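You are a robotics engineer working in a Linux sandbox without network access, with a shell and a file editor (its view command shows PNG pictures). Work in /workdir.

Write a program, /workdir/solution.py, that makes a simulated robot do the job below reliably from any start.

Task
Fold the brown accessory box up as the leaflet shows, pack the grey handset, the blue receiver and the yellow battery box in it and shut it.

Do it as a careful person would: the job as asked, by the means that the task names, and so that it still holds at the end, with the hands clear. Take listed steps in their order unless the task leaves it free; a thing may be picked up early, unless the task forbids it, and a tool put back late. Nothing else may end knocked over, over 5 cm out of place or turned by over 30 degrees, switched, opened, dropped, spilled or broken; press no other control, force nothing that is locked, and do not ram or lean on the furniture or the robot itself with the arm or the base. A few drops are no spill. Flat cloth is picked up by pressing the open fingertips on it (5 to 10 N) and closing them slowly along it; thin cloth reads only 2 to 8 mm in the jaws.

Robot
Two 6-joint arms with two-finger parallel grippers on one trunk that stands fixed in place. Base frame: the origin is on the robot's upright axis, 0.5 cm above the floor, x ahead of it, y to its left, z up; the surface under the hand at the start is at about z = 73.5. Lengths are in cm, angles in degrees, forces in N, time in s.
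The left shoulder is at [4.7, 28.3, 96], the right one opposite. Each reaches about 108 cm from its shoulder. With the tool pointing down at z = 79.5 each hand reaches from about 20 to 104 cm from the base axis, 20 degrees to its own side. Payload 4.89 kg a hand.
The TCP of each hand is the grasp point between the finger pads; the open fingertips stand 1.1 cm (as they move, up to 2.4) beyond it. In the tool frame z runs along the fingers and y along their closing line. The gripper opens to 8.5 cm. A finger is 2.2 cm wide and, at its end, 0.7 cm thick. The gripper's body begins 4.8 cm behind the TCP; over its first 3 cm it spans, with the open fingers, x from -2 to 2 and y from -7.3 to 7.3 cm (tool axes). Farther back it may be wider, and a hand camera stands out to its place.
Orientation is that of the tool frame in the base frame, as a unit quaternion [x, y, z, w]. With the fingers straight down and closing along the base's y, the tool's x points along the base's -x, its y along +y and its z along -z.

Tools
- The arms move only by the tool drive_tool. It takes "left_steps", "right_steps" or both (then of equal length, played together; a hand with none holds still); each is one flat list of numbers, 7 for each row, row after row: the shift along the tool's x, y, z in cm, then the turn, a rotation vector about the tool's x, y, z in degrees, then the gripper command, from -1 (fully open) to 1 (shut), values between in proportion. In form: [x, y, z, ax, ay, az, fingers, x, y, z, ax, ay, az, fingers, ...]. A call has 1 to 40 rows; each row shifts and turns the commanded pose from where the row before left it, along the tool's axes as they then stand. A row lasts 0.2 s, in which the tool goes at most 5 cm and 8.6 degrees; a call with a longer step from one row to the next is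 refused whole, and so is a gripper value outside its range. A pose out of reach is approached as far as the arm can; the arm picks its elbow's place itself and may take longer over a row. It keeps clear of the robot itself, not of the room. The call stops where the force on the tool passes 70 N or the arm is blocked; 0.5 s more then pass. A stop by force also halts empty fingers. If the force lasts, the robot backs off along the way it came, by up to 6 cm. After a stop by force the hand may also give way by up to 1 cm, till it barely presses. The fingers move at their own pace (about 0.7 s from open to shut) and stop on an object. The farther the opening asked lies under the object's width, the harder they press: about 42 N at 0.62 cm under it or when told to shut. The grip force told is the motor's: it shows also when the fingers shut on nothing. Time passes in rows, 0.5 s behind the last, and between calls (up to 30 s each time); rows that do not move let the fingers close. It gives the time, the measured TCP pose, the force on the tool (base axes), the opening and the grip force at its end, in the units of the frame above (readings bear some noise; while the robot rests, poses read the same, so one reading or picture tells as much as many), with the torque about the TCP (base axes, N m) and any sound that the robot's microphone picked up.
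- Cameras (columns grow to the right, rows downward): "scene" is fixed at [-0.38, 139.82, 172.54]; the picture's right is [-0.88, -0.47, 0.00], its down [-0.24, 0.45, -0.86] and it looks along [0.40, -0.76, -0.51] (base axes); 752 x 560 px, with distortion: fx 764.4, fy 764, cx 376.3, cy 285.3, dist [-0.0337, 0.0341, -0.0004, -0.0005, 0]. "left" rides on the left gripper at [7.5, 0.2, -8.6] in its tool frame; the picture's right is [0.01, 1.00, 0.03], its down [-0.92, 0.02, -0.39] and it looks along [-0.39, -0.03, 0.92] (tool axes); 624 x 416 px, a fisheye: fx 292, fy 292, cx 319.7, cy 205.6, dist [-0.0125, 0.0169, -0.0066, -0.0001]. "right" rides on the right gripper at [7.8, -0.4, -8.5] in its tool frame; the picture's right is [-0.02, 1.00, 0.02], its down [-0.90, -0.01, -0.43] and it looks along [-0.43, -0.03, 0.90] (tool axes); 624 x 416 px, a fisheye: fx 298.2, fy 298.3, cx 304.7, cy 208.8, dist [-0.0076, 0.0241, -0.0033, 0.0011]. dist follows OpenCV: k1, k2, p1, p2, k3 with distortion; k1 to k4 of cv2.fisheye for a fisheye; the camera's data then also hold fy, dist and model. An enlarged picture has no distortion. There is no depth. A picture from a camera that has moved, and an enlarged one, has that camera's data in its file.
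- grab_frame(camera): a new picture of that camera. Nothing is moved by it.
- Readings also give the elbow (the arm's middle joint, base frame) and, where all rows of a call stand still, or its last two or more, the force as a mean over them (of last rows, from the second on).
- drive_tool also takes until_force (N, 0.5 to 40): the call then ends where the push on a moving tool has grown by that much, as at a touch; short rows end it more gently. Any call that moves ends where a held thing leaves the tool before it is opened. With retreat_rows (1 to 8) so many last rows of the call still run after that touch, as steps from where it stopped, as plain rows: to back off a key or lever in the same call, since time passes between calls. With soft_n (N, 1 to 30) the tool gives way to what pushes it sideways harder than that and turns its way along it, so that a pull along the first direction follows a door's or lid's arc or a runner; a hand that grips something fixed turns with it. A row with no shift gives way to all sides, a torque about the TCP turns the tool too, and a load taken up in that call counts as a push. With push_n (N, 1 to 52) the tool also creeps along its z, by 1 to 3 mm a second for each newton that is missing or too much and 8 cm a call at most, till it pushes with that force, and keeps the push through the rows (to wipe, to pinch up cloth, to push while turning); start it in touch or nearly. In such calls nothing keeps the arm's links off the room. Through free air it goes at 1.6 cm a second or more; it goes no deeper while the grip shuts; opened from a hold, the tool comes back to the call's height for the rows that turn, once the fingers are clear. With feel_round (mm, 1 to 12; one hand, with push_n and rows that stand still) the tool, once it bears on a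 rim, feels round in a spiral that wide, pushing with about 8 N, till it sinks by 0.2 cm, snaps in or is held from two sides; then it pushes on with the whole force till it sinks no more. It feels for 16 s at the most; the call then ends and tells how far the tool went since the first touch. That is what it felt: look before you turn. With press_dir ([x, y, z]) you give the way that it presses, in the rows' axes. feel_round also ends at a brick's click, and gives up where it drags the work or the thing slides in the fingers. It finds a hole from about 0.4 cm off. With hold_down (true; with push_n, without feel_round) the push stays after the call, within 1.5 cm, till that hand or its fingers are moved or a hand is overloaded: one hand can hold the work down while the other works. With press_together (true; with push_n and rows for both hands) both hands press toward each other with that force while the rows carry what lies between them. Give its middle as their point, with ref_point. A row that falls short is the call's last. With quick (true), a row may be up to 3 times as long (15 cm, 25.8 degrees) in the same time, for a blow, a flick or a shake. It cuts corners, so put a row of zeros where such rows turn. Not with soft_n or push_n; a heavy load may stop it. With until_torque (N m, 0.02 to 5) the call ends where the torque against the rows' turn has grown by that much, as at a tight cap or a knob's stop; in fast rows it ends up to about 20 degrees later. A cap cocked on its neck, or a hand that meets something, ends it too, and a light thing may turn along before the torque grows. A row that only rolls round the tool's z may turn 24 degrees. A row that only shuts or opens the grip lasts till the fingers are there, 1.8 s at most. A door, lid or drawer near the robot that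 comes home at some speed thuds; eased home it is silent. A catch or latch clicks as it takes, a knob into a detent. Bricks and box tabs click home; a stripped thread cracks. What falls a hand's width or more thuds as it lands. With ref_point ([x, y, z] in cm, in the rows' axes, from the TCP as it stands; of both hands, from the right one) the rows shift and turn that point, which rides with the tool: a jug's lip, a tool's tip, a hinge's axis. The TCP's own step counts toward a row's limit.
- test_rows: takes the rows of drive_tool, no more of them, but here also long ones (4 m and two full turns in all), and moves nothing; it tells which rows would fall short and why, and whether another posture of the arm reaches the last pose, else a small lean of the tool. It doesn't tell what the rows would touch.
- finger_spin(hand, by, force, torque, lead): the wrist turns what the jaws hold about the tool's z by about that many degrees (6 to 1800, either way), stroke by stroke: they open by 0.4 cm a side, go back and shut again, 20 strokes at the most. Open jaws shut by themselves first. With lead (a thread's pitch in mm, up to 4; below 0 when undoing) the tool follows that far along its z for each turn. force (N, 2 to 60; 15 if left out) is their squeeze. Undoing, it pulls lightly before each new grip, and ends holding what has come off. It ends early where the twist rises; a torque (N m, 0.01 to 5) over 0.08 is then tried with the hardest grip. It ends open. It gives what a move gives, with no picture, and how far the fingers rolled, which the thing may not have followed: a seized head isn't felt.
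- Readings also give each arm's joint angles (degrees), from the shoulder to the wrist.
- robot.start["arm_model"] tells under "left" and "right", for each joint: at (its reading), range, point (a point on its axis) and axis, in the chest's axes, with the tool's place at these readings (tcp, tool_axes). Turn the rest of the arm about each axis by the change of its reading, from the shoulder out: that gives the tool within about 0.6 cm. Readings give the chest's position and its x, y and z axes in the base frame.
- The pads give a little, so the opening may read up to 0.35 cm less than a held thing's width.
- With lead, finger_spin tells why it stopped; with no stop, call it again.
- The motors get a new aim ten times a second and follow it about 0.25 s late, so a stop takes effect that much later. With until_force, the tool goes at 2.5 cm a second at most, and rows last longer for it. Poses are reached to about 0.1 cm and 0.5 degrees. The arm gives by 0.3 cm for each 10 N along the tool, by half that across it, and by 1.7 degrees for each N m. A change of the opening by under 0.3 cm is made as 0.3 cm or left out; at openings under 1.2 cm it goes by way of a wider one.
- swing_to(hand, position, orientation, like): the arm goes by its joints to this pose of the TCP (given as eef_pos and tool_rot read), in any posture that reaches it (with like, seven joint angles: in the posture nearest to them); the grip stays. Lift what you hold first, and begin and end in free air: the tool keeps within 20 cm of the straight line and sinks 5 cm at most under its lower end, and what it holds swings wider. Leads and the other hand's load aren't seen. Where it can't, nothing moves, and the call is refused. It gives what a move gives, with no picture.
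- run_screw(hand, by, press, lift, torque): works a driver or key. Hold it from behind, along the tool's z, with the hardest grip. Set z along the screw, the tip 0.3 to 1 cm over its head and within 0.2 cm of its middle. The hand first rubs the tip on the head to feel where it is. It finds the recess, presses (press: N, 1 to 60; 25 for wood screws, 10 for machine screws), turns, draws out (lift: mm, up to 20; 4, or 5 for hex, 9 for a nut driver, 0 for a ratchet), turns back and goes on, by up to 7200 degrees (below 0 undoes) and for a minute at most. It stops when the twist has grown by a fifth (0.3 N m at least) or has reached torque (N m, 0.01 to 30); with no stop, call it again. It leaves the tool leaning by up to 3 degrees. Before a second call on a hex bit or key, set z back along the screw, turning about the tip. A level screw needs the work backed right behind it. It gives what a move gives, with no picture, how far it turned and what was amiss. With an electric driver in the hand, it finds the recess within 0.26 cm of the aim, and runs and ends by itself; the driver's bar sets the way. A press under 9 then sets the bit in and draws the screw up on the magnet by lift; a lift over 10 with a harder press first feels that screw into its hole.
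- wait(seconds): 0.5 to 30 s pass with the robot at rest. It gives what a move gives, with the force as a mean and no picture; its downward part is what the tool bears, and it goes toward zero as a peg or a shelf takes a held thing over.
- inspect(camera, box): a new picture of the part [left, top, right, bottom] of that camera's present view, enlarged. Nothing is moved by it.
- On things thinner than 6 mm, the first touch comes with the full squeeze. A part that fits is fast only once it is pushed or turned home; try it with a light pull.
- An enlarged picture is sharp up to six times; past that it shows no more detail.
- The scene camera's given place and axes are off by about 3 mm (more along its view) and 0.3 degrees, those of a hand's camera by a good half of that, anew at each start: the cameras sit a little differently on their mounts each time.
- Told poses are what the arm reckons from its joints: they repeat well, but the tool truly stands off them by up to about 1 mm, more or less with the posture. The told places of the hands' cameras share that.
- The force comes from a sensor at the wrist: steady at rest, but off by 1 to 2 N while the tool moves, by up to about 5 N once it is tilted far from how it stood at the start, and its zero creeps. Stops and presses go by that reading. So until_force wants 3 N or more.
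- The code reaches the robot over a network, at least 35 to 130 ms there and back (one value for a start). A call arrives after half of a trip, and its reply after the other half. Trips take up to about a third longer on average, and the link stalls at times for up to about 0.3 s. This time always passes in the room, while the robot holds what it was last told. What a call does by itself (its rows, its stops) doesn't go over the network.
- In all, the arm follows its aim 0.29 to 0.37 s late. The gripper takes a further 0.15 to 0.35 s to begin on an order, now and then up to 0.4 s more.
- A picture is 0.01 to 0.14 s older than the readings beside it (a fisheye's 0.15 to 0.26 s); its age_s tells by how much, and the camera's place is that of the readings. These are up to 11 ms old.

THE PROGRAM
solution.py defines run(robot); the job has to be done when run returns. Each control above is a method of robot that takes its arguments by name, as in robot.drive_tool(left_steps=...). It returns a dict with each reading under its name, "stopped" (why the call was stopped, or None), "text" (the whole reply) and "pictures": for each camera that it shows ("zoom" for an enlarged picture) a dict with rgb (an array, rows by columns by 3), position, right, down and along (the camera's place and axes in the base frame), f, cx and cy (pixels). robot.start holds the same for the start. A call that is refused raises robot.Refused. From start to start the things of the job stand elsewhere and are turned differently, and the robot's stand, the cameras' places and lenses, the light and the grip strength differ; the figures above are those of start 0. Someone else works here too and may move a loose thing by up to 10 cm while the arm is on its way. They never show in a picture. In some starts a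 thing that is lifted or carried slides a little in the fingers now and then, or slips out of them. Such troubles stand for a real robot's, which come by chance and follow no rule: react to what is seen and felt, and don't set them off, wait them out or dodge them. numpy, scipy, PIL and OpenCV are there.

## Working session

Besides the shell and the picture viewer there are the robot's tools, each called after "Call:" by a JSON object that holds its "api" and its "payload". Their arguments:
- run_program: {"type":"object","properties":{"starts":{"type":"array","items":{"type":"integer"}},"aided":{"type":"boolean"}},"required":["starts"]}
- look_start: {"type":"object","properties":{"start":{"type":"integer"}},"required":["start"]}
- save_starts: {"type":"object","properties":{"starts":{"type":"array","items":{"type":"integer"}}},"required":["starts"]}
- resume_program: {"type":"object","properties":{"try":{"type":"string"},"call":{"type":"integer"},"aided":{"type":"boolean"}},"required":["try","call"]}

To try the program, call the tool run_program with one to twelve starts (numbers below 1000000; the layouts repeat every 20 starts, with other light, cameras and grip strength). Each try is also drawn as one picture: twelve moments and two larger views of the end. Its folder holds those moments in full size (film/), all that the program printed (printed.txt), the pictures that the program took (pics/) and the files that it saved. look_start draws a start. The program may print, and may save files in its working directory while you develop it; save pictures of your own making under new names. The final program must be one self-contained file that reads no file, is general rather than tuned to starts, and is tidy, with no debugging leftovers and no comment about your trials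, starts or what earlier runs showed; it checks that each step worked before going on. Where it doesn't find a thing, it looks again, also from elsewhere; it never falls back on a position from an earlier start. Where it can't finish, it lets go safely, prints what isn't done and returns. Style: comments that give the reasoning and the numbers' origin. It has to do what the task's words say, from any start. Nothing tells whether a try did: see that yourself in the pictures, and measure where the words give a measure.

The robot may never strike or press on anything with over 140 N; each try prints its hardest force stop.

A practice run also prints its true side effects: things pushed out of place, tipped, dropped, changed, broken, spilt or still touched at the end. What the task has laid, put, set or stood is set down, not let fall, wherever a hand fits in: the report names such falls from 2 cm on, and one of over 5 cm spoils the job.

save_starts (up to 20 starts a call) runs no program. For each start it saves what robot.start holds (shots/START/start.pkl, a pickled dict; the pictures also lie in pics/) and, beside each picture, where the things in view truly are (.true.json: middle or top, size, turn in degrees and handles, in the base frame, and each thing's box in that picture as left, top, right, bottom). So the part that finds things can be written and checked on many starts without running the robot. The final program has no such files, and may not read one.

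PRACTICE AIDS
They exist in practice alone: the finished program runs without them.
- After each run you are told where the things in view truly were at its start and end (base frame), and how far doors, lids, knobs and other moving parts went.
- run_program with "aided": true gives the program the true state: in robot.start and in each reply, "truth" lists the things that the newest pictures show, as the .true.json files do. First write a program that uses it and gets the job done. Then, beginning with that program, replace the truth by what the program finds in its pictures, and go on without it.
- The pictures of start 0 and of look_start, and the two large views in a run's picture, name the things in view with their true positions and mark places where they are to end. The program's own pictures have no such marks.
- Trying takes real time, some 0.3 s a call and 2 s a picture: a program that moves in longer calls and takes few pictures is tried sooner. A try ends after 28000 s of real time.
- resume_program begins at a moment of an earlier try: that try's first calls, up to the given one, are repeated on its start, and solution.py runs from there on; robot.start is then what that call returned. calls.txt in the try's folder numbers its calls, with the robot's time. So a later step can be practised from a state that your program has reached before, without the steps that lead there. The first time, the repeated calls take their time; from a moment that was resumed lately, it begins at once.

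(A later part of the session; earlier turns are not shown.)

View /tmp/m1.png

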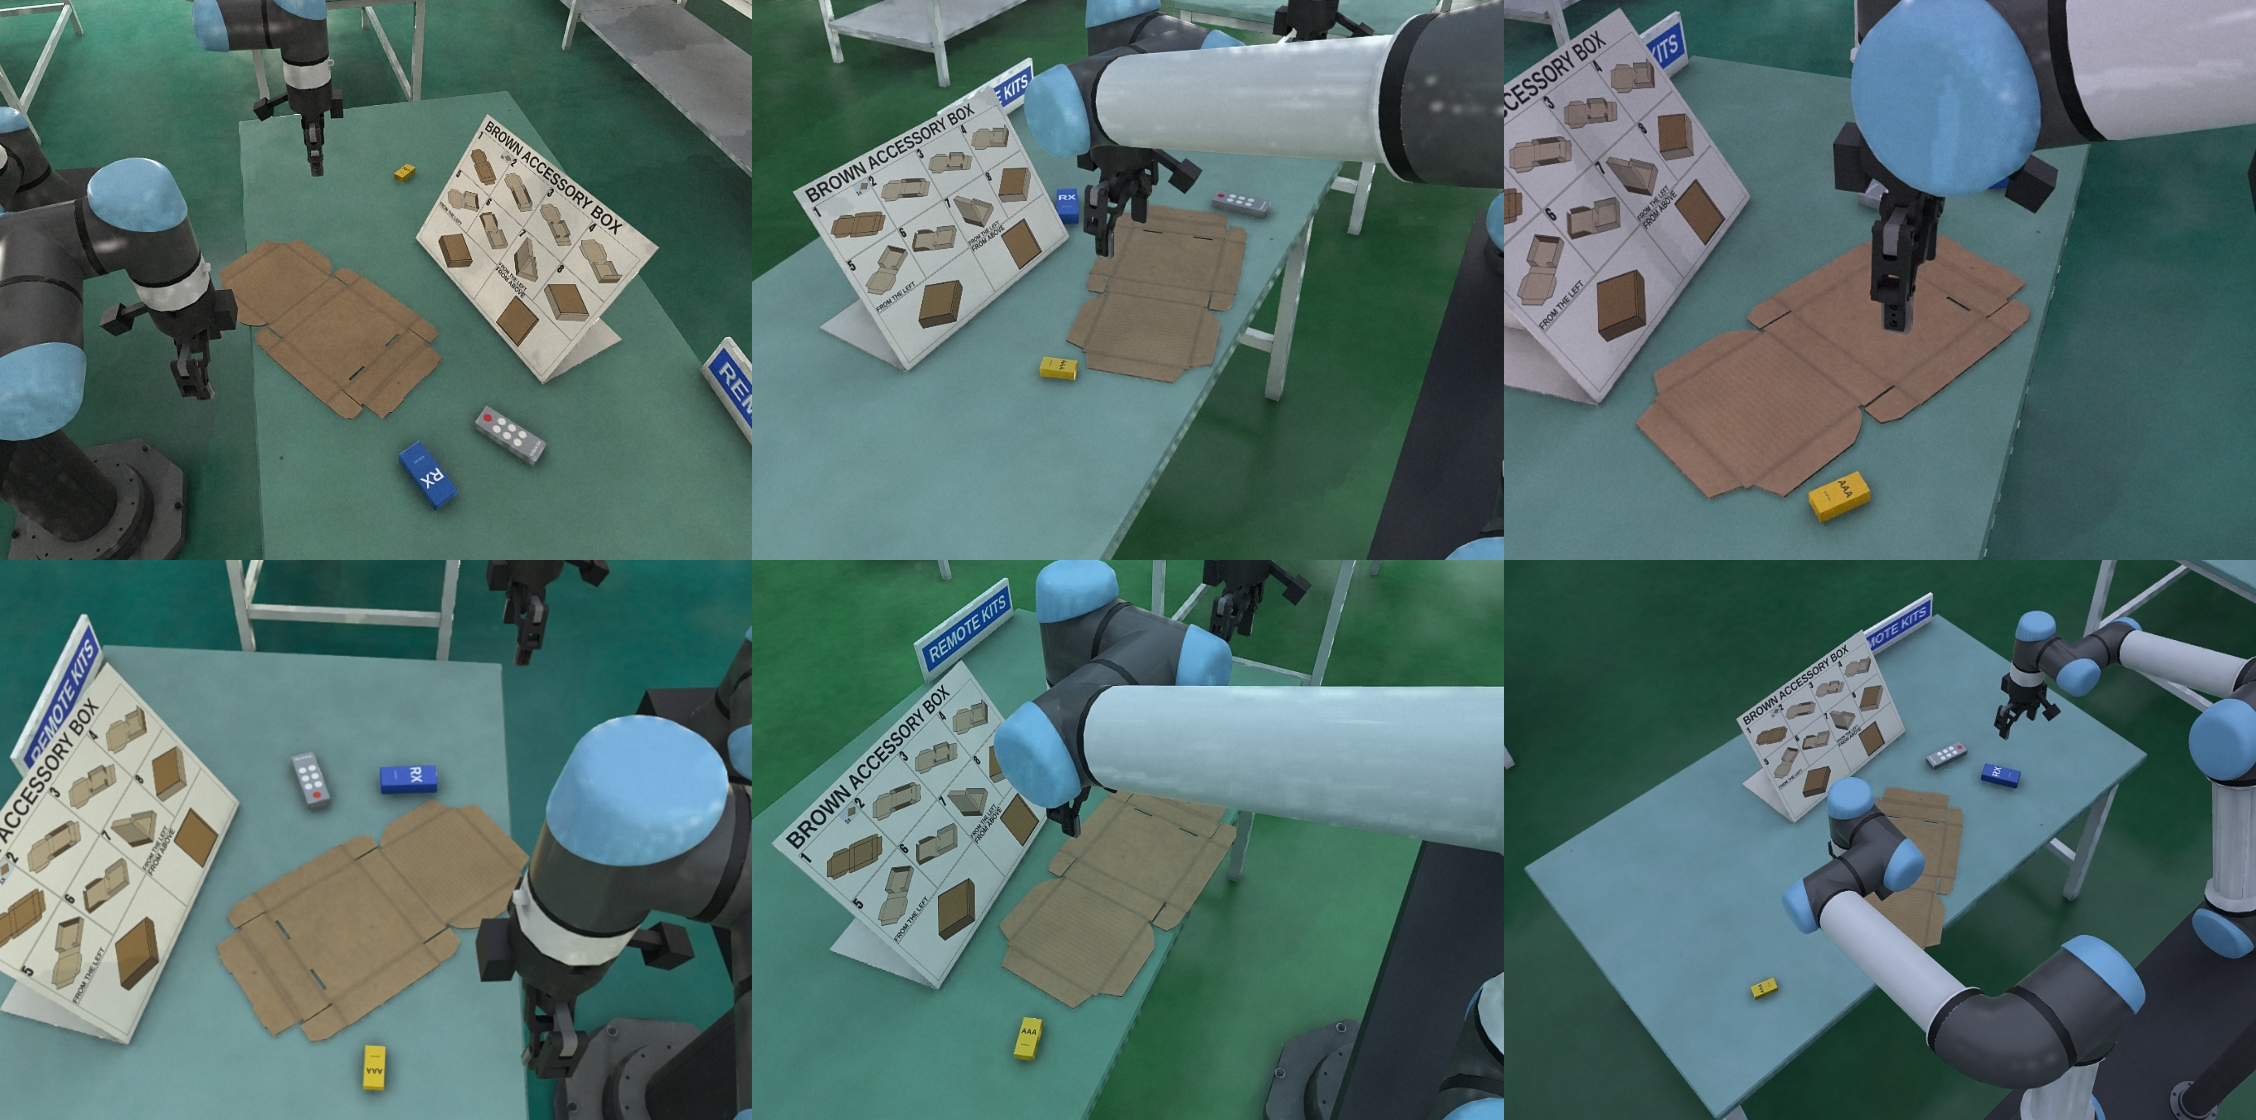

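```bash
cd /workdir; cat > solution.py <<'EOF'
import numpy as np, json
from PIL import Image
def run(robot):
    print(json.dumps(robot.start.get('truth')))
    print([a for a in dir(robot) if not a.startswith('_')])
    boxes={'leaf':[20,0,330,320],'l12':[55,75,185,185],'l34':[150,20,260,110],'l56':[70,135,200,245],'l78':[180,70,290,170],'grip':[290,60,530,270],'blank':[210,170,480,450]}
    for k,b in boxes.items():
        r=robot.inspect(camera='scene',box=b)
        print(k,r['text'],r['pictures'].keys())
        Image.fromarray(r['pictures']['zoom']['rgb']).save(f'z_{k}.png')
EOF
```

```text
(no output)
```

Call:
{"api": "run_program", "payload": {"starts": [4], "aided": true}}

```text
start 4: the program ran to its end; ended at 2 s after 7 calls; force stops 0; side effects: none; picture: runs/002_start4/film.png
truly, at the start (base frame, cm): brown accessory box middle [74.5, 9.1, 73.8], turned -1.0 degrees; grey handset middle [68.2, -25.8, 74.6], turned -11.0 degrees; brown accessory box inside top [74.5, 9.3, 73.9], turned -1.0 degrees; blue receiver middle [62.7, -39.6, 74.9], turned -161.0 degrees; yellow battery box middle [84.4, 48.9, 74.4], turned 133.0 degrees; brown accessory box left lid wing middle [65.1, 29.5, 73.8], turned to 0.0 degrees (shut 90.0, open 0.0); brown accessory box lid flap middle [75.1, 38.3, 73.8], turned to 0.0 degrees (shut 90.0, open 0.0); brown accessory box lid middle [74.9, 29.1, 73.8], turned to 0.0 degrees (shut 90.0, open 0.0); brown accessory box left back ear middle [64.0, 19.5, 73.8], turned to 0.0 degrees (shut 90.0, open 0.0); brown accessory box right lid wing middle [84.6, 29.1, 73.8], turned to 0.0 degrees (shut 90.0, open 0.0); brown accessory box back wall middle [74.7, 19.4, 73.8], turned to -0.0 degrees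 (shut 90.0, open 0.0); brown accessory box left front ear middle [63.6, -1.0, 73.8], turned to -0.0 degrees (shut 90.0, open 0.0); brown accessory box right back ear middle [85.4, 19.1, 73.8], turned to 0.0 degrees (shut 90.0, open 0.0); brown accessory box inner wall middle [74.2, -5.8, 73.8], turned to 0.0 degrees (shut 90.0, open 0.0); brown accessory box wall top middle [74.2, -3.5, 73.8], turned to 0.0 degrees (shut 90.0, open 0.0); brown accessory box left side middle [63.8, 9.4, 73.8], turned to 0.0 degrees (shut 90.0, open 0.0)
truly, at the end (base frame, cm): brown accessory box middle [74.5, 9.1, 73.8], turned -1.0 degrees; grey handset middle [68.2, -25.8, 74.6], turned -11.0 degrees; brown accessory box inside top [74.5, 9.3, 73.9], turned -1.0 degrees; blue receiver middle [62.7, -39.6, 74.9], turned -161.0 degrees; yellow battery box middle [84.4, 48.9, 74.4], turned 133.0 degrees; brown accessory box left lid wing middle [65.1, 29.5, 73.8], turned to 0.0 degrees (shut 90.0, open 0.0); brown accessory box lid flap middle [75.1, 38.3, 73.8], turned to 0.0 degrees (shut 90.0, open 0.0); brown accessory box lid middle [74.9, 29.1, 73.8], turned to 0.0 degrees (shut 90.0, open 0.0); brown accessory box left back ear middle [64.0, 19.5, 73.8], turned to 0.0 degrees (shut 90.0, open 0.0); brown accessory box right lid wing middle [84.6, 29.1, 73.8], turned to 0.0 degrees (shut 90.0, open 0.0); brown accessory box back wall middle [74.7, 19.4, 73.8], turned to -0.0 degrees (shut 90.0, open 0.0); brown accessory box left front ear middle [63.6, -1.0, 73.8], turned to -0.0 degrees (shut 90.0, open 0.0); brown accessory box right back ear middle [85.4, 19.1, 73.8], turned to 0.0 degrees (shut 90.0, open 0.0); brown accessory box inner wall middle [74.2, -5.8, 73.8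], turned to 0.0 degrees (shut 90.0, open 0.0); brown accessory box wall top middle [74.2, -3.5, 73.8], turned to 0.0 degrees (shut 90.0, open 0.0); brown accessory box left side middle [63.8, 9.4, 73.8], turned to 0.0 degrees (shut 90.0, open 0.0)
truly, parts that move: brown accessory box left lid wing turns from 90 (shut) to 0 (open) degrees: 0 at the start, 0 to 0 on the way, 0 at the end; brown accessory box lid flap turns from 90 (shut) to 0 (open) degrees: 0 at the start, 0 to 0 on the way, 0 at the end; brown accessory box lid turns from 90 (shut) to 0 (open) degrees: 0 at the start, 0 to 0 on the way, 0 at the end; brown accessory box left back ear turns from 90 (shut) to 0 (open) degrees: 0 at the start, 0 to 0 on the way, 0 at the end; brown accessory box right lid wing turns from 90 (shut) to 0 (open) degrees: 0 at the start, 0 to 0 on the way, 0 at the end; brown accessory box back wall turns from 90 (shut) to 0 (open) degrees: -0 at the start, -0 to -0 on the way, -0 at the end; brown accessory box left front ear turns from 90 (shut) to 0 (open) degrees: -0 at the start, -0 to -0 on the way, -0 at the end; brown accessory box right back ear turns from 90 (shut) to 0 (open) degrees: 0 at the start, 0 to 0 on the way, 0 at the end
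ndles": [[75.1, 39.2, 73.8]], "moves": "turns", "axis": [1.0, -0.02, 0.0], "pivot": [75.0, 36.7, 73.8], "now": 0.0, "shut_open": [90.0, 0.0]}, {"name": "brown accessory box lid", "centre": [74.9, 29.1, 73.8], "moves": "turns", "axis": [1.0, -0.02, 0.0], "pivot": [74.7, 21.4, 73.8], "now": 0.0, "shut_open": [90.0, 0.0]}, {"name": "brown accessory box left back ear", "centre": [64.0, 19.5, 73.8], "handles": [[64.9, 21.2, 73.8]], "moves": "turns", "axis": [1.0, -0.02, 0.0], "pivot": [63.9, 17.2, 73.8], "now": 0.0, "shut_open": [90.0, 0.0]}, {"name": "brown accessory box right lid wing", "centre": [84.6, 29.1, 73.8], "handles": [[85.6, 30.0, 73.8]], "moves": "turns", "axis": [-0.02, -1.0, 0.0], "pivot": [83.1, 28.9, 73.8], "now": 0.0, "shut_open": [90.0, 0.0]}, {"name": "brown accessory box back wall", "centre": [74.7, 19.4, 73.8], "moves": "turns", "axis": [1.0, -0.02, 0.0], "pivot": [74.6, 17.3, 73.8], "now": -0.0, "shut_open": [90.0, 0.0]}, {"name": "brown accessory box left front ear", "centre": [63.6, -1.0, 73.8], "handles": [[64.4, -3.0, 73.8]], "moves": "turns", "axis": [-1.0, 0.02, 0.0], "pivot": [63.6, 1.5, 73.8], "now": -0.0, "shut_open": [90.0, 0.0]}, {"name": "brown accessory box right back ear", "centre": [85.4, 19.1, 73.8], "handles": [[85.0, 20.8, 73.8]], "moves": "turns", "axis": [1.0, -0.02, 0.0], "pivot": [85.4, 16.8, 73.8], "now": 0.0, "shut_open": [90.0, 0.0]}, {"name": "brown accessory box inner wall", "centre": [74.2, -5.8, 73.8], "handles": [[74.2, -7.0, 73.8]], "moves": "turns", "axis": [-1.0, 0.02, 0.0], "pivot": [74.2, -3.8, 73.8], "now": 0.0, "shut_open": [90.0, 0.0]}, {"name": "brown accessory box wall top", "centre": [74.2, -3.5, 73.8], "moves": "turns", "axis": [-1.0, 0.02, 0.0], "pivot": [74.2, -3.1, 73.8], "now": 0.0, "shut_open": [90.0, 0.0]},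 {"name": "brown accessory box left side", "centre": [63.8, 9.4, 73.8], "moves": "turns", "axis": [0.02, 1.0, 0.0], "pivot": [65.8, 9.3, 73.8], "now": 0.0, "shut_open": [90.0, 0.0]}]
['Refused', 'start']
leaf 1.75 times; it has an f, cx and cy of its own dict_keys(['zoom'])
l12 5.09 times; it has an f, cx and cy of its own dict_keys(['zoom'])
l34 6.22 times; it has an f, cx and cy of its own dict_keys(['zoom'])
l56 5.10 times; it has an f, cx and cy of its own dict_keys(['zoom'])
l78 5.61 times; it has an f, cx and cy of its own dict_keys(['zoom'])
grip 2.67 times; it has an f, cx and cy of its own dict_keys(['zoom'])
blank 2.01 times; it has an f, cx and cy of its own dict_keys(['zoom'])
```

```bash
cd /workdir; ls -R runs/002_start4 | head -60; python3 -c "
from PIL import Image
import glob
fs=['l12','l34','l56','l78']
W=Image.new('RGB',(1400,1150))
for i,f in enumerate(fs):
    im=Image.open(glob.glob(f'runs/002_start4/**/z_{f}.png',recursive=True)[0]); print(im.size)
    W.paste(im,(i%2*700,i//2*575))
W.save('/tmp/a.png')
"
```

```text
runs/002_start4:
calls.txt
film
film.png
pics
printed.txt
solution.py
z_blank.png
z_grip.png
z_l12.png
z_l34.png
z_l56.png
z_l78.png
z_leaf.png

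runs/002_start4/film:
00_0s.png
01_0s.png
02_0s.png
03_0s.png
04_0s.png
05_0s.png
06_2s.png
07_2s.png
08_2s.png
09_2s.png
10_2s.png
11_2s.png

runs/002_start4/pics:
000_left.json
000_left.png
000_right.json
000_right.png
000_scene.json
000_scene.png
001_zoom.json
001_zoom.png
002_zoom.json
002_zoom.png
003_zoom.json
003_zoom.png
004_zoom.json
004_zoom.png
005_zoom.json
005_zoom.png
006_zoom.json
006_zoom.png
007_zoom.json
007_zoom.png
(752, 561)
(752, 561)
(752, 561)
(752, 561)
```

View /tmp/a.png

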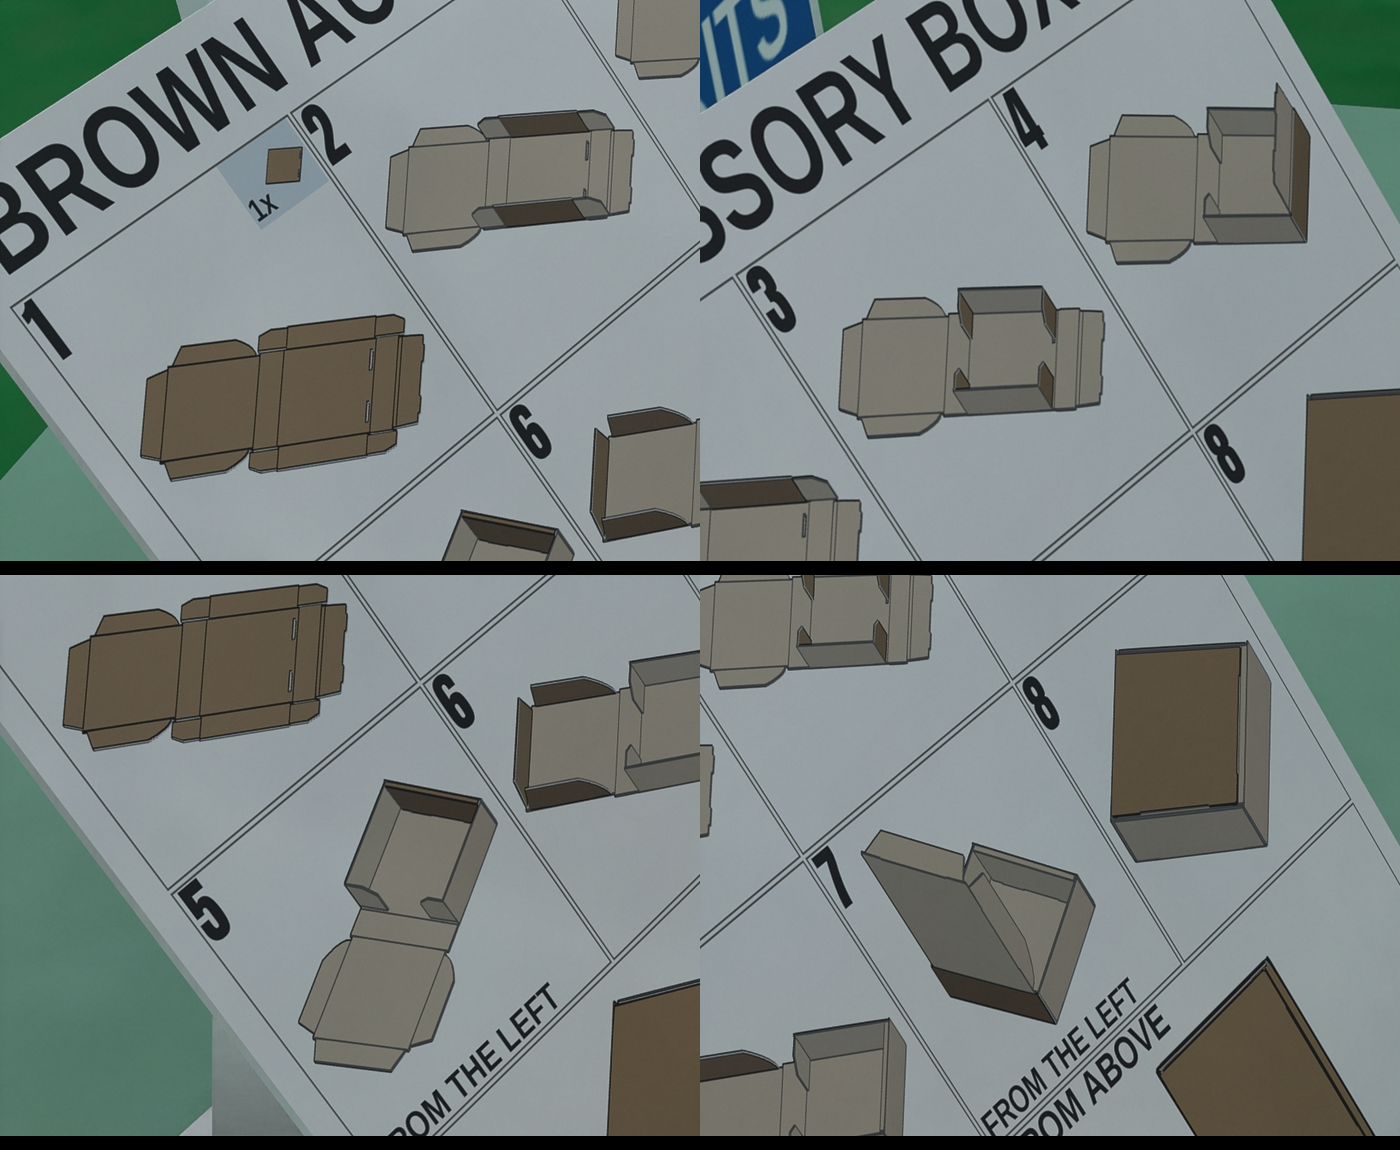

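```bash
cd /workdir; python3 -c "
from PIL import Image
W=Image.new('RGB',(1504,561))
for i,f in enumerate(['grip','blank']):
    W.paste(Image.open(f'runs/002_start4/z_{f}.png'),(i*752,0))
W.save('/tmp/a.png')
"; cat runs/002_start4/calls.txt; cat runs/002_start4/pics/001_zoom.json; python3 -c "
import json
for c in ('scene','left','right'):
  for t in json.load(open(f'shots/10/pics/000_{c}.true.json'))['things']:
    if 'leaf' in t['name']: print(t)
S=set()
for i in range(20):
  for c in ('scene','left','right'):
    th=json.load(open(f'shots/{i}/pics/000_{c}.true.json'))['things']
    S|={t['name'] for t in th}
    print(len(th),end=' ')
print(S)
"
```

```text
1 0.1 s inspect
2 0.4 s inspect
3 0.7 s inspect
4 1.1 s inspect
5 1.4 s inspect
6 1.7 s inspect
7 2.1 s inspect
{"position": [59.52, 87.61, 140.79], "right": [-0.9797, -0.2003, 0.0], "down": [-0.1326, 0.6486, -0.7495], "along": [0.1501, -0.7343, -0.662], "f": 1265.8, "cx": 693.3, "cy": 493.2, "age_s": 0.044}{'name': 'box leaflet', 'centre': [84.1, 26.1, 87.4], 'size': [42.0, 19.3, 26.5], 'yaw': -80.0, 'tilt': 0, 'foot_top_z': [74.1, 100.6], 'box': [18, 99, 295, 431]}
{'name': 'box leaflet', 'centre': [84.1, 26.1, 87.4], 'size': [42.0, 19.3, 26.5], 'yaw': -80.0, 'tilt': 0, 'foot_top_z': [74.1, 100.6], 'box': [177, 215, 508, 423]}
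{'name': 'box leaflet', 'centre': [84.1, 26.1, 87.4], 'size': [42.0, 19.3, 26.5], 'yaw': -80.0, 'tilt': 0, 'foot_top_z': [74.1, 100.6], 'box': [390, 231, 668, 468]}
16 16 16 16 16 16 16 16 16 16 16 16 16 16 16 16 16 16 16 16 16 16 16 16 16 16 16 14 14 14 16 16 16 16 16 16 16 16 16 16 16 16 16 16 16 16 16 16 16 16 16 16 16 16 16 16 16 16 16 16 {'brown accessory box wall top', 'brown accessory box lid', 'brown accessory box front wall', 'brown accessory box right lid wing', 'brown accessory box right front ear', 'brown accessory box lid flap', 'brown accessory box right back ear', 'box leaflet', 'brown accessory box left front ear', 'brown accessory box right side', 'brown accessory box inside', 'brown accessory box left lid wing', 'brown accessory box left back ear', 'brown accessory box', 'grey handset', 'yellow battery box', 'brown accessory box back wall', 'brown accessory box left side', 'brown accessory box inner wall', 'blue receiver'}
```

View /tmp/a.png

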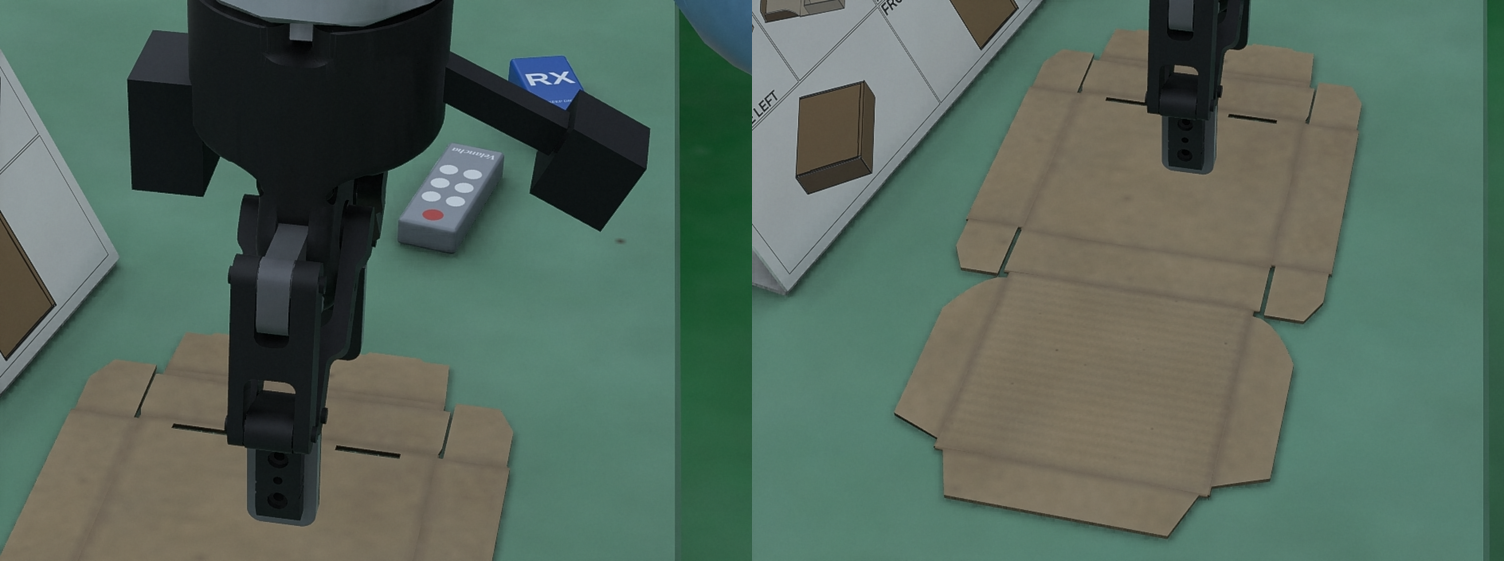

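```bash
cd /workdir; mkdir -p dev; cat > dev/geo.py <<'EOF'
import json,numpy as np,collections
acc=collections.defaultdict(list)
for i in range(20):
    T={}
    for c in ('scene','left','right'):
        for t in json.load(open(f'shots/{i}/pics/000_{c}.true.json'))['things']: T[t['name']]=t
    b=T['brown accessory box']; c=np.array(b['centre'])
    # yaw from centre-line parts
    P=[np.array(T[n]['centre'][:2]) for n in T if n.replace('brown accessory box','').strip() in ('','lid','lid flap','inner wall','wall top','back wall','front wall')]
    P=np.array(P); u=np.linalg.svd(P-P.mean(0))[2][0]
    y0=np.radians(b['yaw']); ey=np.array([-np.sin(y0),np.cos(y0)])
    if u@ey<0:u=-u
    R=np.array([[u[1],-u[0],0],[u[0],u[1],0],[0,0,1]])
    for n,t in T.items():
        if 'brown' in n:
            for k in ('centre','pivot','top'):
                if k in t: acc[n[20:],k].append(R@(np.array(t[k])-c))
            if 'handles' in t: acc[n[20:],'h'].append(R@(np.array(t['handles'][0])-c))
            if 'axis' in t: acc[n[20:],'axis'].append(R@(np.array(t['axis'])))
            if 'foot_top_z' in t: acc[n[20:],'ft'].append(np.array(t['foot_top_z'])-c[2])
for k in sorted(acc): print(k,len(acc[k]),np.round(np.mean(acc[k],0),2),np.round(np.std(acc[k],0),2))
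EOF
python3 dev/geo.py
```

```text
('', 'centre') 20 [0. 0. 0.] [0. 0. 0.]
('', 'ft') 20 [-0.17  0.13] [0.05 0.05]
('back wall', 'axis') 20 [1. 0. 0.] [0. 0. 0.]
('back wall', 'centre') 20 [1.000e-02 1.023e+01 0.000e+00] [0.04 0.04 0.  ]
('back wall', 'pivot') 20 [0.   8.14 0.  ] [0.04 0.04 0.  ]
('front wall', 'axis') 14 [-1. -0.  0.] [0. 0. 0.]
('front wall', 'centre') 14 [  0.   -10.23   0.  ] [0.03 0.04 0.  ]
('front wall', 'pivot') 14 [-0.01 -8.18  0.  ] [0.05 0.04 0.  ]
('inner wall', 'axis') 17 [-1. -0.  0.] [0. 0. 0.]
('inner wall', 'centre') 17 [ 1.000e-02 -1.497e+01  0.000e+00] [0.04 0.04 0.  ]
('inner wall', 'h') 17 [  0.02 -16.18   0.  ] [0.03 0.04 0.  ]
('inner wall', 'pivot') 17 [  0.   -12.94   0.  ] [0.04 0.05 0.  ]
('inside', 'top') 20 [-0.    0.15  0.13] [0.03 0.04 0.05]
('left back ear', 'axis') 16 [1. 0. 0.] [0. 0. 0.]
('left back ear', 'centre') 16 [-10.68  10.14   0.  ] [0.03 0.03 0.  ]
('left back ear', 'h') 16 [-9.85 11.86  0.  ] [0.03 0.04 0.  ]
('left back ear', 'pivot') 16 [-10.77   7.81   0.  ] [0.03 0.04 0.  ]
('left front ear', 'axis') 16 [-1. -0.  0.] [0. 0. 0.]
('left front ear', 'centre') 16 [-10.7  -10.39   0.  ] [0.03 0.04 0.  ]
('left front ear', 'h') 16 [ -9.85 -12.36   0.  ] [0.05 0.04 0.  ]
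('left front ear', 'pivot') 16 [-10.78  -7.83   0.  ] [0.04 0.03 0.  ]
('left lid wing', 'axis') 17 [-0.  1.  0.] [0. 0. 0.]
('left lid wing', 'centre') 17 [-9.76 20.19  0.  ] [0.04 0.03 0.  ]
('left lid wing', 'h') 17 [-10.71  21.08   0.  ] [0.03 0.03 0.  ]
('left lid wing', 'pivot') 17 [-8.21 19.91  0.  ] [0.05 0.04 0.  ]
('left side', 'axis') 16 [-0.  1.  0.] [0. 0. 0.]
('left side', 'centre') 16 [-1.071e+01 -1.000e-02  0.000e+00] [0.03 0.04 0.  ]
('left side', 'pivot') 16 [-8.66 -0.    0.  ] [0.04 0.04 0.  ]
('lid', 'axis') 19 [1. 0. 0.] [0. 0. 0.]
('lid', 'centre') 19 [-1.000e-02  1.992e+01  0.000e+00] [0.04 0.03 0.  ]
('lid', 'pivot') 19 [1.000e-02 1.224e+01 0.000e+00] [0.04 0.04 0.  ]
('lid flap', 'axis') 19 [1. 0. 0.] [0. 0. 0.]
('lid flap', 'centre') 19 [1.000e-02 2.917e+01 0.000e+00] [0.03 0.04 0.  ]
('lid flap', 'h') 19 [1.000e-02 3.004e+01 0.000e+00] [0.05 0.05 0.  ]
('lid flap', 'pivot') 19 [ 0.   27.55  0.  ] [0.03 0.03 0.  ]
('right back ear', 'axis') 14 [1. 0. 0.] [0. 0. 0.]
('right back ear', 'centre') 14 [10.7  10.13  0.  ] [0.03 0.04 0.  ]
('right back ear', 'h') 14 [10.27 11.86  0.  ] [0.04 0.03 0.  ]
('right back ear', 'pivot') 14 [10.78  7.8   0.  ] [0.05 0.04 0.  ]
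('right front ear', 'axis') 8 [-1.  0.  0.] [0. 0. 0.]
('right front ear', 'centre') 8 [ 10.68 -10.4    0.  ] [0.03 0.05 0.  ]
('right front ear', 'h') 8 [ 10.27 -12.37   0.  ] [0.03 0.05 0.  ]
('right front ear', 'pivot') 8 [10.78 -7.85  0.  ] [0.04 0.04 0.  ]
('right lid wing', 'axis') 17 [ 0. -1.  0.] [0. 0. 0.]
('right lid wing', 'centre') 17 [ 9.75 20.18  0.  ] [0.04 0.04 0.  ]
('right lid wing', 'h') 17 [10.69 21.07  0.  ] [0.04 0.04 0.  ]
('right lid wing', 'pivot') 17 [ 8.2 19.9  0. ] [0.04 0.03 0.  ]
('right side', 'axis') 8 [ 0. -1.  0.] [0. 0. 0.]
('right side', 'centre') 8 [10.71 -0.03  0.  ] [0.03 0.04 0.  ]
('right side', 'pivot') 8 [ 8.66 -0.03  0.  ] [0.04 0.03 0.  ]
('wall top', 'axis') 16 [-1. -0.  0.] [0. 0. 0.]
('wall top', 'centre') 16 [ 1.000e-02 -1.262e+01  0.000e+00] [0.04 0.04 0.  ]
('wall top', 'pivot') 16 [ -0.   -12.27   0.  ] [0.04 0.04 0.  ]
```

```bash
cd /workdir; cat > dev/lib0.py <<'EOF'
import numpy as np, json, cv2
from PIL import Image
from scipy.spatial.transform import Rotation as Rot, Slerp
np.set_printoptions(precision=2,suppress=True,linewidth=200)
def V(*a): return np.array(a,float)
def unit(v): v=np.asarray(v,float); return v/np.linalg.norm(v)
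def rot(axis,deg): return Rot.from_rotvec(unit(axis)*np.radians(deg)).as_matrix()
def frame(z,x):
    z=unit(z); x=np.asarray(x,float); x=unit(x-z*(x@z)); return np.column_stack([x,np.cross(z,x),z])
X,Y,Z=np.eye(3)
DOWN=frame(-Z,-X)
def project(c,P):
    P=np.atleast_2d(P)-np.array(c['position']); 
    q=np.stack([P@c['right'],P@c['down'],P@c['along']],-1)
    m=c.get('model'); d=c.get('dist')
    if m=='fisheye':
        r=np.hypot(q[...,0],q[...,1])+1e-9; th=np.arctan2(r,q[...,2]); t2=th*th
        k=th*(1+t2*(d[0]+t2*(d[1]+t2*(d[2]+t2*d[3]))))/r; x,y=q[...,0]*k,q[...,1]*k
    else:
        x,y=q[...,0]/q[...,2],q[...,1]/q[...,2]
        if d is not None:
            r2=x*x+y*y; k=1+r2*(d[0]+r2*(d[1]+r2*d[4]))
            x,y=x*k+2*d[2]*x*y+d[3]*(r2+2*x*x),y*k+d[2]*(r2+2*y*y)+2*d[3]*x*y
    return np.stack([c['f']*x+c['cx'],c.get('fy',c['f'])*y+c['cy']],-1)
class Bot:
    def __init__(s,robot):
        s.r=robot; s.last=robot.start; s.T={}; s.take(robot.start)
        s.cmd={h:s.pose(h) for h in('left','right')}
        s.g={h:s.last[h+'_gripper_width'] if s.last[h+'_grasp_force']<5 else 0. for h in('left','right')}
    def take(s,r):
        if 'left_eef_pos' in r: s.last=r
        for t in r.get('truth') or []: s.T[t['name'].replace('brown accessory box','').strip() or 'box']=t
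        return r
    def pose(s,h): return np.array(s.last[h+'_eef_pos']),Rot.from_quat(s.last[h+'_tool_rot']).as_matrix()
    def seg(s,a,b,step,turn):
        n=max(np.linalg.norm(b[0]-a[0])/step,np.degrees(Rot.from_matrix(a[1].T@b[1]).magnitude())/turn)
        return max(1,int(np.ceil(n-1e-6)))
    def go(s,left=None,right=None,step=4.,turn=8.,tag='',**kw):
        """left/right: lists of (p,R,width) (None keeps)."""
        way={h:w for h,w in(('left',left),('right',right)) if w}
        rows={h:[] for h in way}; cur={h:(*s.cmd[h],s.g[h]) for h in way}
        for i in range(max(len(w) for w in way.values())):
            nxt={}
            for h,w in way.items():
                t=w[i] if i<len(w) else (None,None,None)
                nxt[h]=tuple(c if v is None else v for v,c in zip(t,cur[h]))
            n=max(s.seg(cur[h],nxt[h],step,turn) for h in way)
            for h in way:
                (p0,R0,g0),(p1,R1,g1)=cur[h],nxt[h]
                rv=Rot.from_matrix(R0.T@R1).as_rotvec()/n
                for k in range(n):
                    Rk=R0@Rot.from_rotvec(rv*k).as_matrix()
                    rows[h].append([*(Rk.T@(p1-p0)/n),*np.degrees(rv),float(np.clip(1-g1/4.25,-1,1))])
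            cur=nxt
        N=len(next(iter(rows.values())))
        for a in range(0,N,40):
            r=s.take(s.r.drive_tool(**{h+'_steps':[float(v) for row in rows[h][a:a+40] for v in row] for h in way},**kw))
            if r['stopped']: break
        for h in way:
            s.g[h]=cur[h][2]
            s.cmd[h]=s.pose(h)
        if tag is not None:
            print(f"[{tag}] t={r['t']}",*[f"{h[0]}: p{s.pose(h)[0]} err{s.pose(h)[0]-cur[h][0]} {np.degrees(Rot.from_matrix(s.pose(h)[1].T@cur[h][1]).magnitude()):.1f} F{np.array(r[h+'_force'])} w{r[h+'_gripper_width']} g{r[h+'_grasp_force']}" for h in way],'STOP '+r['stopped'] if r['stopped'] else '')
        return r
    def zoom(s,cam,P,rad,name):
        c=s.r.start['pictures']['scene'] if cam=='scene' and 'scene' in s.r.start.get('pictures',{}) else s.take(s.r.grab_frame(camera=cam))['pictures'][cam]
        u=project(c,P)[0]; d=rad*c['f']/np.linalg.norm(P-c['position']); H,W=c['rgb'].shape[:2]
        r=s.take(s.r.inspect(camera=cam,box=[int(max(0,u[0]-d*1.3)),int(max(0,u[1]-d)),int(min(W,u[0]+d*1.3)),int(min(H,u[1]+d))]))
        Image.fromarray(r['pictures']['zoom']['rgb']).save(f'z_{name}.png'); return r['pictures']['zoom']
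EOF
cat > dev/e1.py <<'EOF'
def run(robot):
    b=Bot(robot)
    c=V(*b.T['box']['centre'])
    r=b.go(left=[(V(72,25,95),DOWN@rot(Y,10),8.5)],right=[(V(72,-1,95),DOWN@rot(Y,10),8.5)])
    print(r.keys()); print(r['text']); print(r.get('pictures',{}).keys(), r.get('truth'))
    b.go(left=[(V(55,40,105),DOWN,8.5)],right=[(V(80,2,88),DOWN@rot(Y,10),8.5)])
    robot.grab_frame(camera='right'); robot.inspect(camera='right',box=[100,0,520,300])
    b.go(right=[(V(80,28,88),DOWN@rot(Y,10),8.5)],left=[(V(45,55,105),DOWN,8.5)])
    robot.grab_frame(camera='right'); robot.inspect(camera='right',box=[100,0,520,300])
    # look at the left gripper from the right one
    b.go(right=[(V(55,-15,100),DOWN,8.5)])
    b.go(right=[(V(55,-12,98),frame(V(0,1,-.6),V(0,0,1)) if 0 else frame(V(0,.92,-.39),V(0,-1,-1)),8.5)],left=[(V(55,15,88),frame(-Z,V(0,1,0)),8.5)])
    for w in (8.5,6,4,2,0):
        b.go(left=[(None,None,w)])
        b.zoom('right',b.pose('left')[0]+V(0,0,5),9,f'w{w}')
    b.go(left=[(None,DOWN,0)])
    b.zoom('right',b.pose('left')[0]+V(0,0,5),10,f'side')
    # does the commanded pose persist?
    b.go(left=[(V(62,0,80),DOWN,0)],right=[(V(55,-30,100),DOWN,8.5)])
    b.go(left=[(V(74.5,9,77),DOWN,0)])
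    r=b.go(left=[(V(74.5,9,75),DOWN,0)],step=.2,until_force=4); print(r['text'])
    for i in range(3):
        r=robot.drive_tool(left_steps=[0,0,.2,0,0,0,1]); print(r['left_eef_pos'],r['left_force'],r['t'])
    for i in range(3):
        r=robot.drive_tool(left_steps=[0,0,0,0,0,0,1]); print(r['left_eef_pos'],r['left_force'],r['t'])
    for i in range(2):
        r=robot.drive_tool(right_steps=[0,0,.2,0,0,0,1]); print(r['left_eef_pos'],r['left_force'],r['t'])
    r=robot.drive_tool(left_steps=[0,0,-3,0,0,0,1]); print(r['left_eef_pos'],r['left_force'],r['t'])
    r=robot.test_rows(left_steps=[-80,0,-3,0,0,0,1]); print(r)
EOF
cat dev/lib0.py dev/e1.py > solution.py
```

```text
(no output)
```

Call:
{"api": "run_program", "payload": {"starts": [4], "aided": true}}

```text
start 4: the program ran to its end; ended at 42 s after 40 calls; force stops 0; side effects: none; picture: runs/003_start4/film.png
truly, at the start (base frame, cm): brown accessory box middle [74.5, 9.1, 73.8], turned -1.0 degrees; grey handset middle [68.2, -25.8, 74.6], turned -11.0 degrees; brown accessory box inside top [74.5, 9.3, 73.9], turned -1.0 degrees; blue receiver middle [62.7, -39.6, 74.9], turned -161.0 degrees; yellow battery box middle [84.4, 48.9, 74.4], turned 133.0 degrees; brown accessory box left lid wing middle [65.1, 29.5, 73.8], turned to 0.0 degrees (shut 90.0, open 0.0); brown accessory box lid flap middle [75.1, 38.3, 73.8], turned to 0.0 degrees (shut 90.0, open 0.0); brown accessory box lid middle [74.9, 29.1, 73.8], turned to 0.0 degrees (shut 90.0, open 0.0); brown accessory box left back ear middle [64.0, 19.5, 73.8], turned to 0.0 degrees (shut 90.0, open 0.0); brown accessory box right lid wing middle [84.6, 29.1, 73.8], turned to 0.0 degrees (shut 90.0, open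 0.0); brown accessory box back wall middle [74.7, 19.4, 73.8], turned to -0.0 degrees (shut 90.0, open 0.0); brown accessory box left front ear middle [63.6, -1.0, 73.8], turned to -0.0 degrees (shut 90.0, open 0.0); brown accessory box right back ear middle [85.4, 19.1, 73.8], turned to 0.0 degrees (shut 90.0, open 0.0); brown accessory box inner wall middle [74.2, -5.8, 73.8], turned to 0.0 degrees (shut 90.0, open 0.0); brown accessory box wall top middle [74.2, -3.5, 73.8], turned to 0.0 degrees (shut 90.0, open 0.0); brown accessory box left side middle [63.8, 9.4, 73.8], turned to 0.0 degrees (shut 90.0, open 0.0)
truly, at the end (base frame, cm): brown accessory box middle [74.5, 9.1, 73.8], turned -1.0 degrees; grey handset middle [68.2, -25.8, 74.6], turned -11.0 degrees; brown accessory box inside top [74.5, 9.3, 73.9], turned -1.0 degrees; blue receiver middle [62.7, -39.6, 74.9], turned -161.0 degrees; yellow battery box middle [84.4, 48.9, 74.4], turned 133.0 degrees; brown accessory box front wall middle [74.3, -1.1, 73.8], turned to -0.0 degrees (shut 90.0, open 0.0); brown accessory box back wall middle [74.7, 19.4, 73.8], turned to 0.0 degrees (shut 90.0, open 0.0); brown accessory box right side middle [85.2, 8.9, 73.8], turned to 0.0 degrees (shut 90.0, open 0.0); brown accessory box left side middle [63.8, 9.4, 73.8], turned to 0.0 degrees (shut 90.0, open 0.0); brown accessory box wall top middle [74.2, -3.5, 73.8], turned to -0.0 degrees (shut 90.0, open 0.0); brown accessory box right front ear middle [85.0, -1.5, 73.8], turned to -0.0 degrees (shut 90.0, open 0.0); brown accessory box inner wall middle [74.2, -5.8, 73.8], turned to -0.0 degrees (shut 90.0, open 0.0); brown accessory box left front ear middle [63.6, -1.0, 73.8], turned to -0.0 degrees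 (shut 90.0, open 0.0); brown accessory box right back ear middle [85.4, 19.1, 73.8], turned to 0.0 degrees (shut 90.0, open 0.0); brown accessory box left back ear middle [64.0, 19.5, 73.8], turned to 0.0 degrees (shut 90.0, open 0.0); brown accessory box lid middle [74.9, 29.1, 73.8], turned to -0.0 degrees (shut 90.0, open 0.0)
truly, parts that move: brown accessory box left lid wing turns from 90 (shut) to 0 (open) degrees: 0 at the start, 0 to 0 on the way, 0 at the end; brown accessory box lid flap turns from 90 (shut) to 0 (open) degrees: 0 at the start, 0 to 0 on the way, 0 at the end; brown accessory box lid turns from 90 (shut) to 0 (open) degrees: 0 at the start, 0 to 0 on the way, -0 at the end; brown accessory box left back ear turns from 90 (shut) to 0 (open) degrees: 0 at the start, 0 to 0 on the way, 0 at the end; brown accessory box right lid wing turns from 90 (shut) to 0 (open) degrees: 0 at the start, 0 to 0 on the way, 0 at the end; brown accessory box back wall turns from 90 (shut) to 0 (open) degrees: -0 at the start, -0 to -0 on the way, 0 at the end; brown accessory box left front ear turns from 90 (shut) to 0 (open) degrees: -0 at the start, -0 to -0 on the way, -0 at the end; brown accessory box right back ear turns from 90 (shut) to 0 (open) degrees: 0 at the start, 0 to 0 on the way, 0 at the end
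'blue receiver', 'centre': [62.7, -39.6, 74.9], 'size': [4.2, 9.5, 2.5], 'yaw': -161.0, 'tilt': 0, 'foot_top_z': [73.6, 76.1]}, {'name': 'yellow battery box', 'centre': [84.4, 48.9, 74.4], 'size': [2.6, 5.2, 1.6], 'yaw': 133.0, 'tilt': 0, 'foot_top_z': [73.6, 75.2]}, {'name': 'brown accessory box front wall', 'centre': [74.3, -1.1, 73.8], 'moves': 'turns', 'axis': [-1.0, 0.02, 0.0], 'pivot': [74.3, 1.0, 73.8], 'now': -0.0, 'shut_open': [90.0, 0.0]}, {'name': 'brown accessory box back wall', 'centre': [74.7, 19.4, 73.8], 'moves': 'turns', 'axis': [1.0, -0.02, 0.0], 'pivot': [74.7, 17.3, 73.8], 'now': 0.0, 'shut_open': [90.0, 0.0]}, {'name': 'brown accessory box right side', 'centre': [85.2, 8.9, 73.8], 'moves': 'turns', 'axis': [-0.02, -1.0, 0.0], 'pivot': [83.1, 9.0, 73.8], 'now': 0.0, 'shut_open': [90.0, 0.0]}, {'name': 'brown accessory box left side', 'centre': [63.8, 9.4, 73.8], 'moves': 'turns', 'axis': [0.02, 1.0, 0.0], 'pivot': [65.8, 9.3, 73.8], 'now': 0.0, 'shut_open': [90.0, 0.0]}, {'name': 'brown accessory box wall top', 'centre': [74.2, -3.5, 73.8], 'moves': 'turns', 'axis': [-1.0, 0.02, 0.0], 'pivot': [74.3, -3.1, 73.8], 'now': -0.0, 'shut_open': [90.0, 0.0]}, {'name': 'brown accessory box right front ear', 'centre': [85.0, -1.5, 73.8], 'handles': [[84.5, -3.4, 73.8]], 'moves': 'turns', 'axis': [-1.0, 0.02, 0.0], 'pivot': [85.1, 1.1, 73.8], 'now': -0.0, 'shut_open': [90.0, 0.0]}, {'name': 'brown accessory box inner wall', 'centre': [74.2, -5.8, 73.8], 'handles': [[74.2, -7.0, 73.8]], 'moves': 'turns', 'axis': [-1.0, 0.02, 0.0], 'pivot': [74.2, -3.8, 73.8], 'now': -0.0, 'shut_open': [90.0, 0.0]}, {'name': 'brown accessory box left front ear', 'centre': [63.6, -1.0, 73.8], 'handles': [[64.4, -3.0, 73.8]], 'moves': 'turns', 'axis': [-1.0, 0.02, 0.0], 'pivot': [63.6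, 1.5, 73.8], 'now': -0.0, 'shut_open': [90.0, 0.0]}, {'name': 'brown accessory box right back ear', 'centre': [85.4, 19.1, 73.8], 'handles': [[85.0, 20.8, 73.8]], 'moves': 'turns', 'axis': [1.0, -0.02, 0.0], 'pivot': [85.4, 16.7, 73.8], 'now': 0.0, 'shut_open': [90.0, 0.0]}, {'name': 'brown accessory box left back ear', 'centre': [64.0, 19.5, 73.8], 'handles': [[64.9, 21.2, 73.8]], 'moves': 'turns', 'axis': [1.0, -0.02, 0.0], 'pivot': [63.9, 17.2, 73.8], 'now': 0.0, 'shut_open': [90.0, 0.0]}, {'name': 'brown accessory box lid', 'centre': [74.9, 29.1, 73.8], 'moves': 'turns', 'axis': [1.0, -0.02, 0.0], 'pivot': [74.7, 21.4, 73.8], 'now': -0.0, 'shut_open': [90.0, 0.0]}], 'pictures': {}}
```

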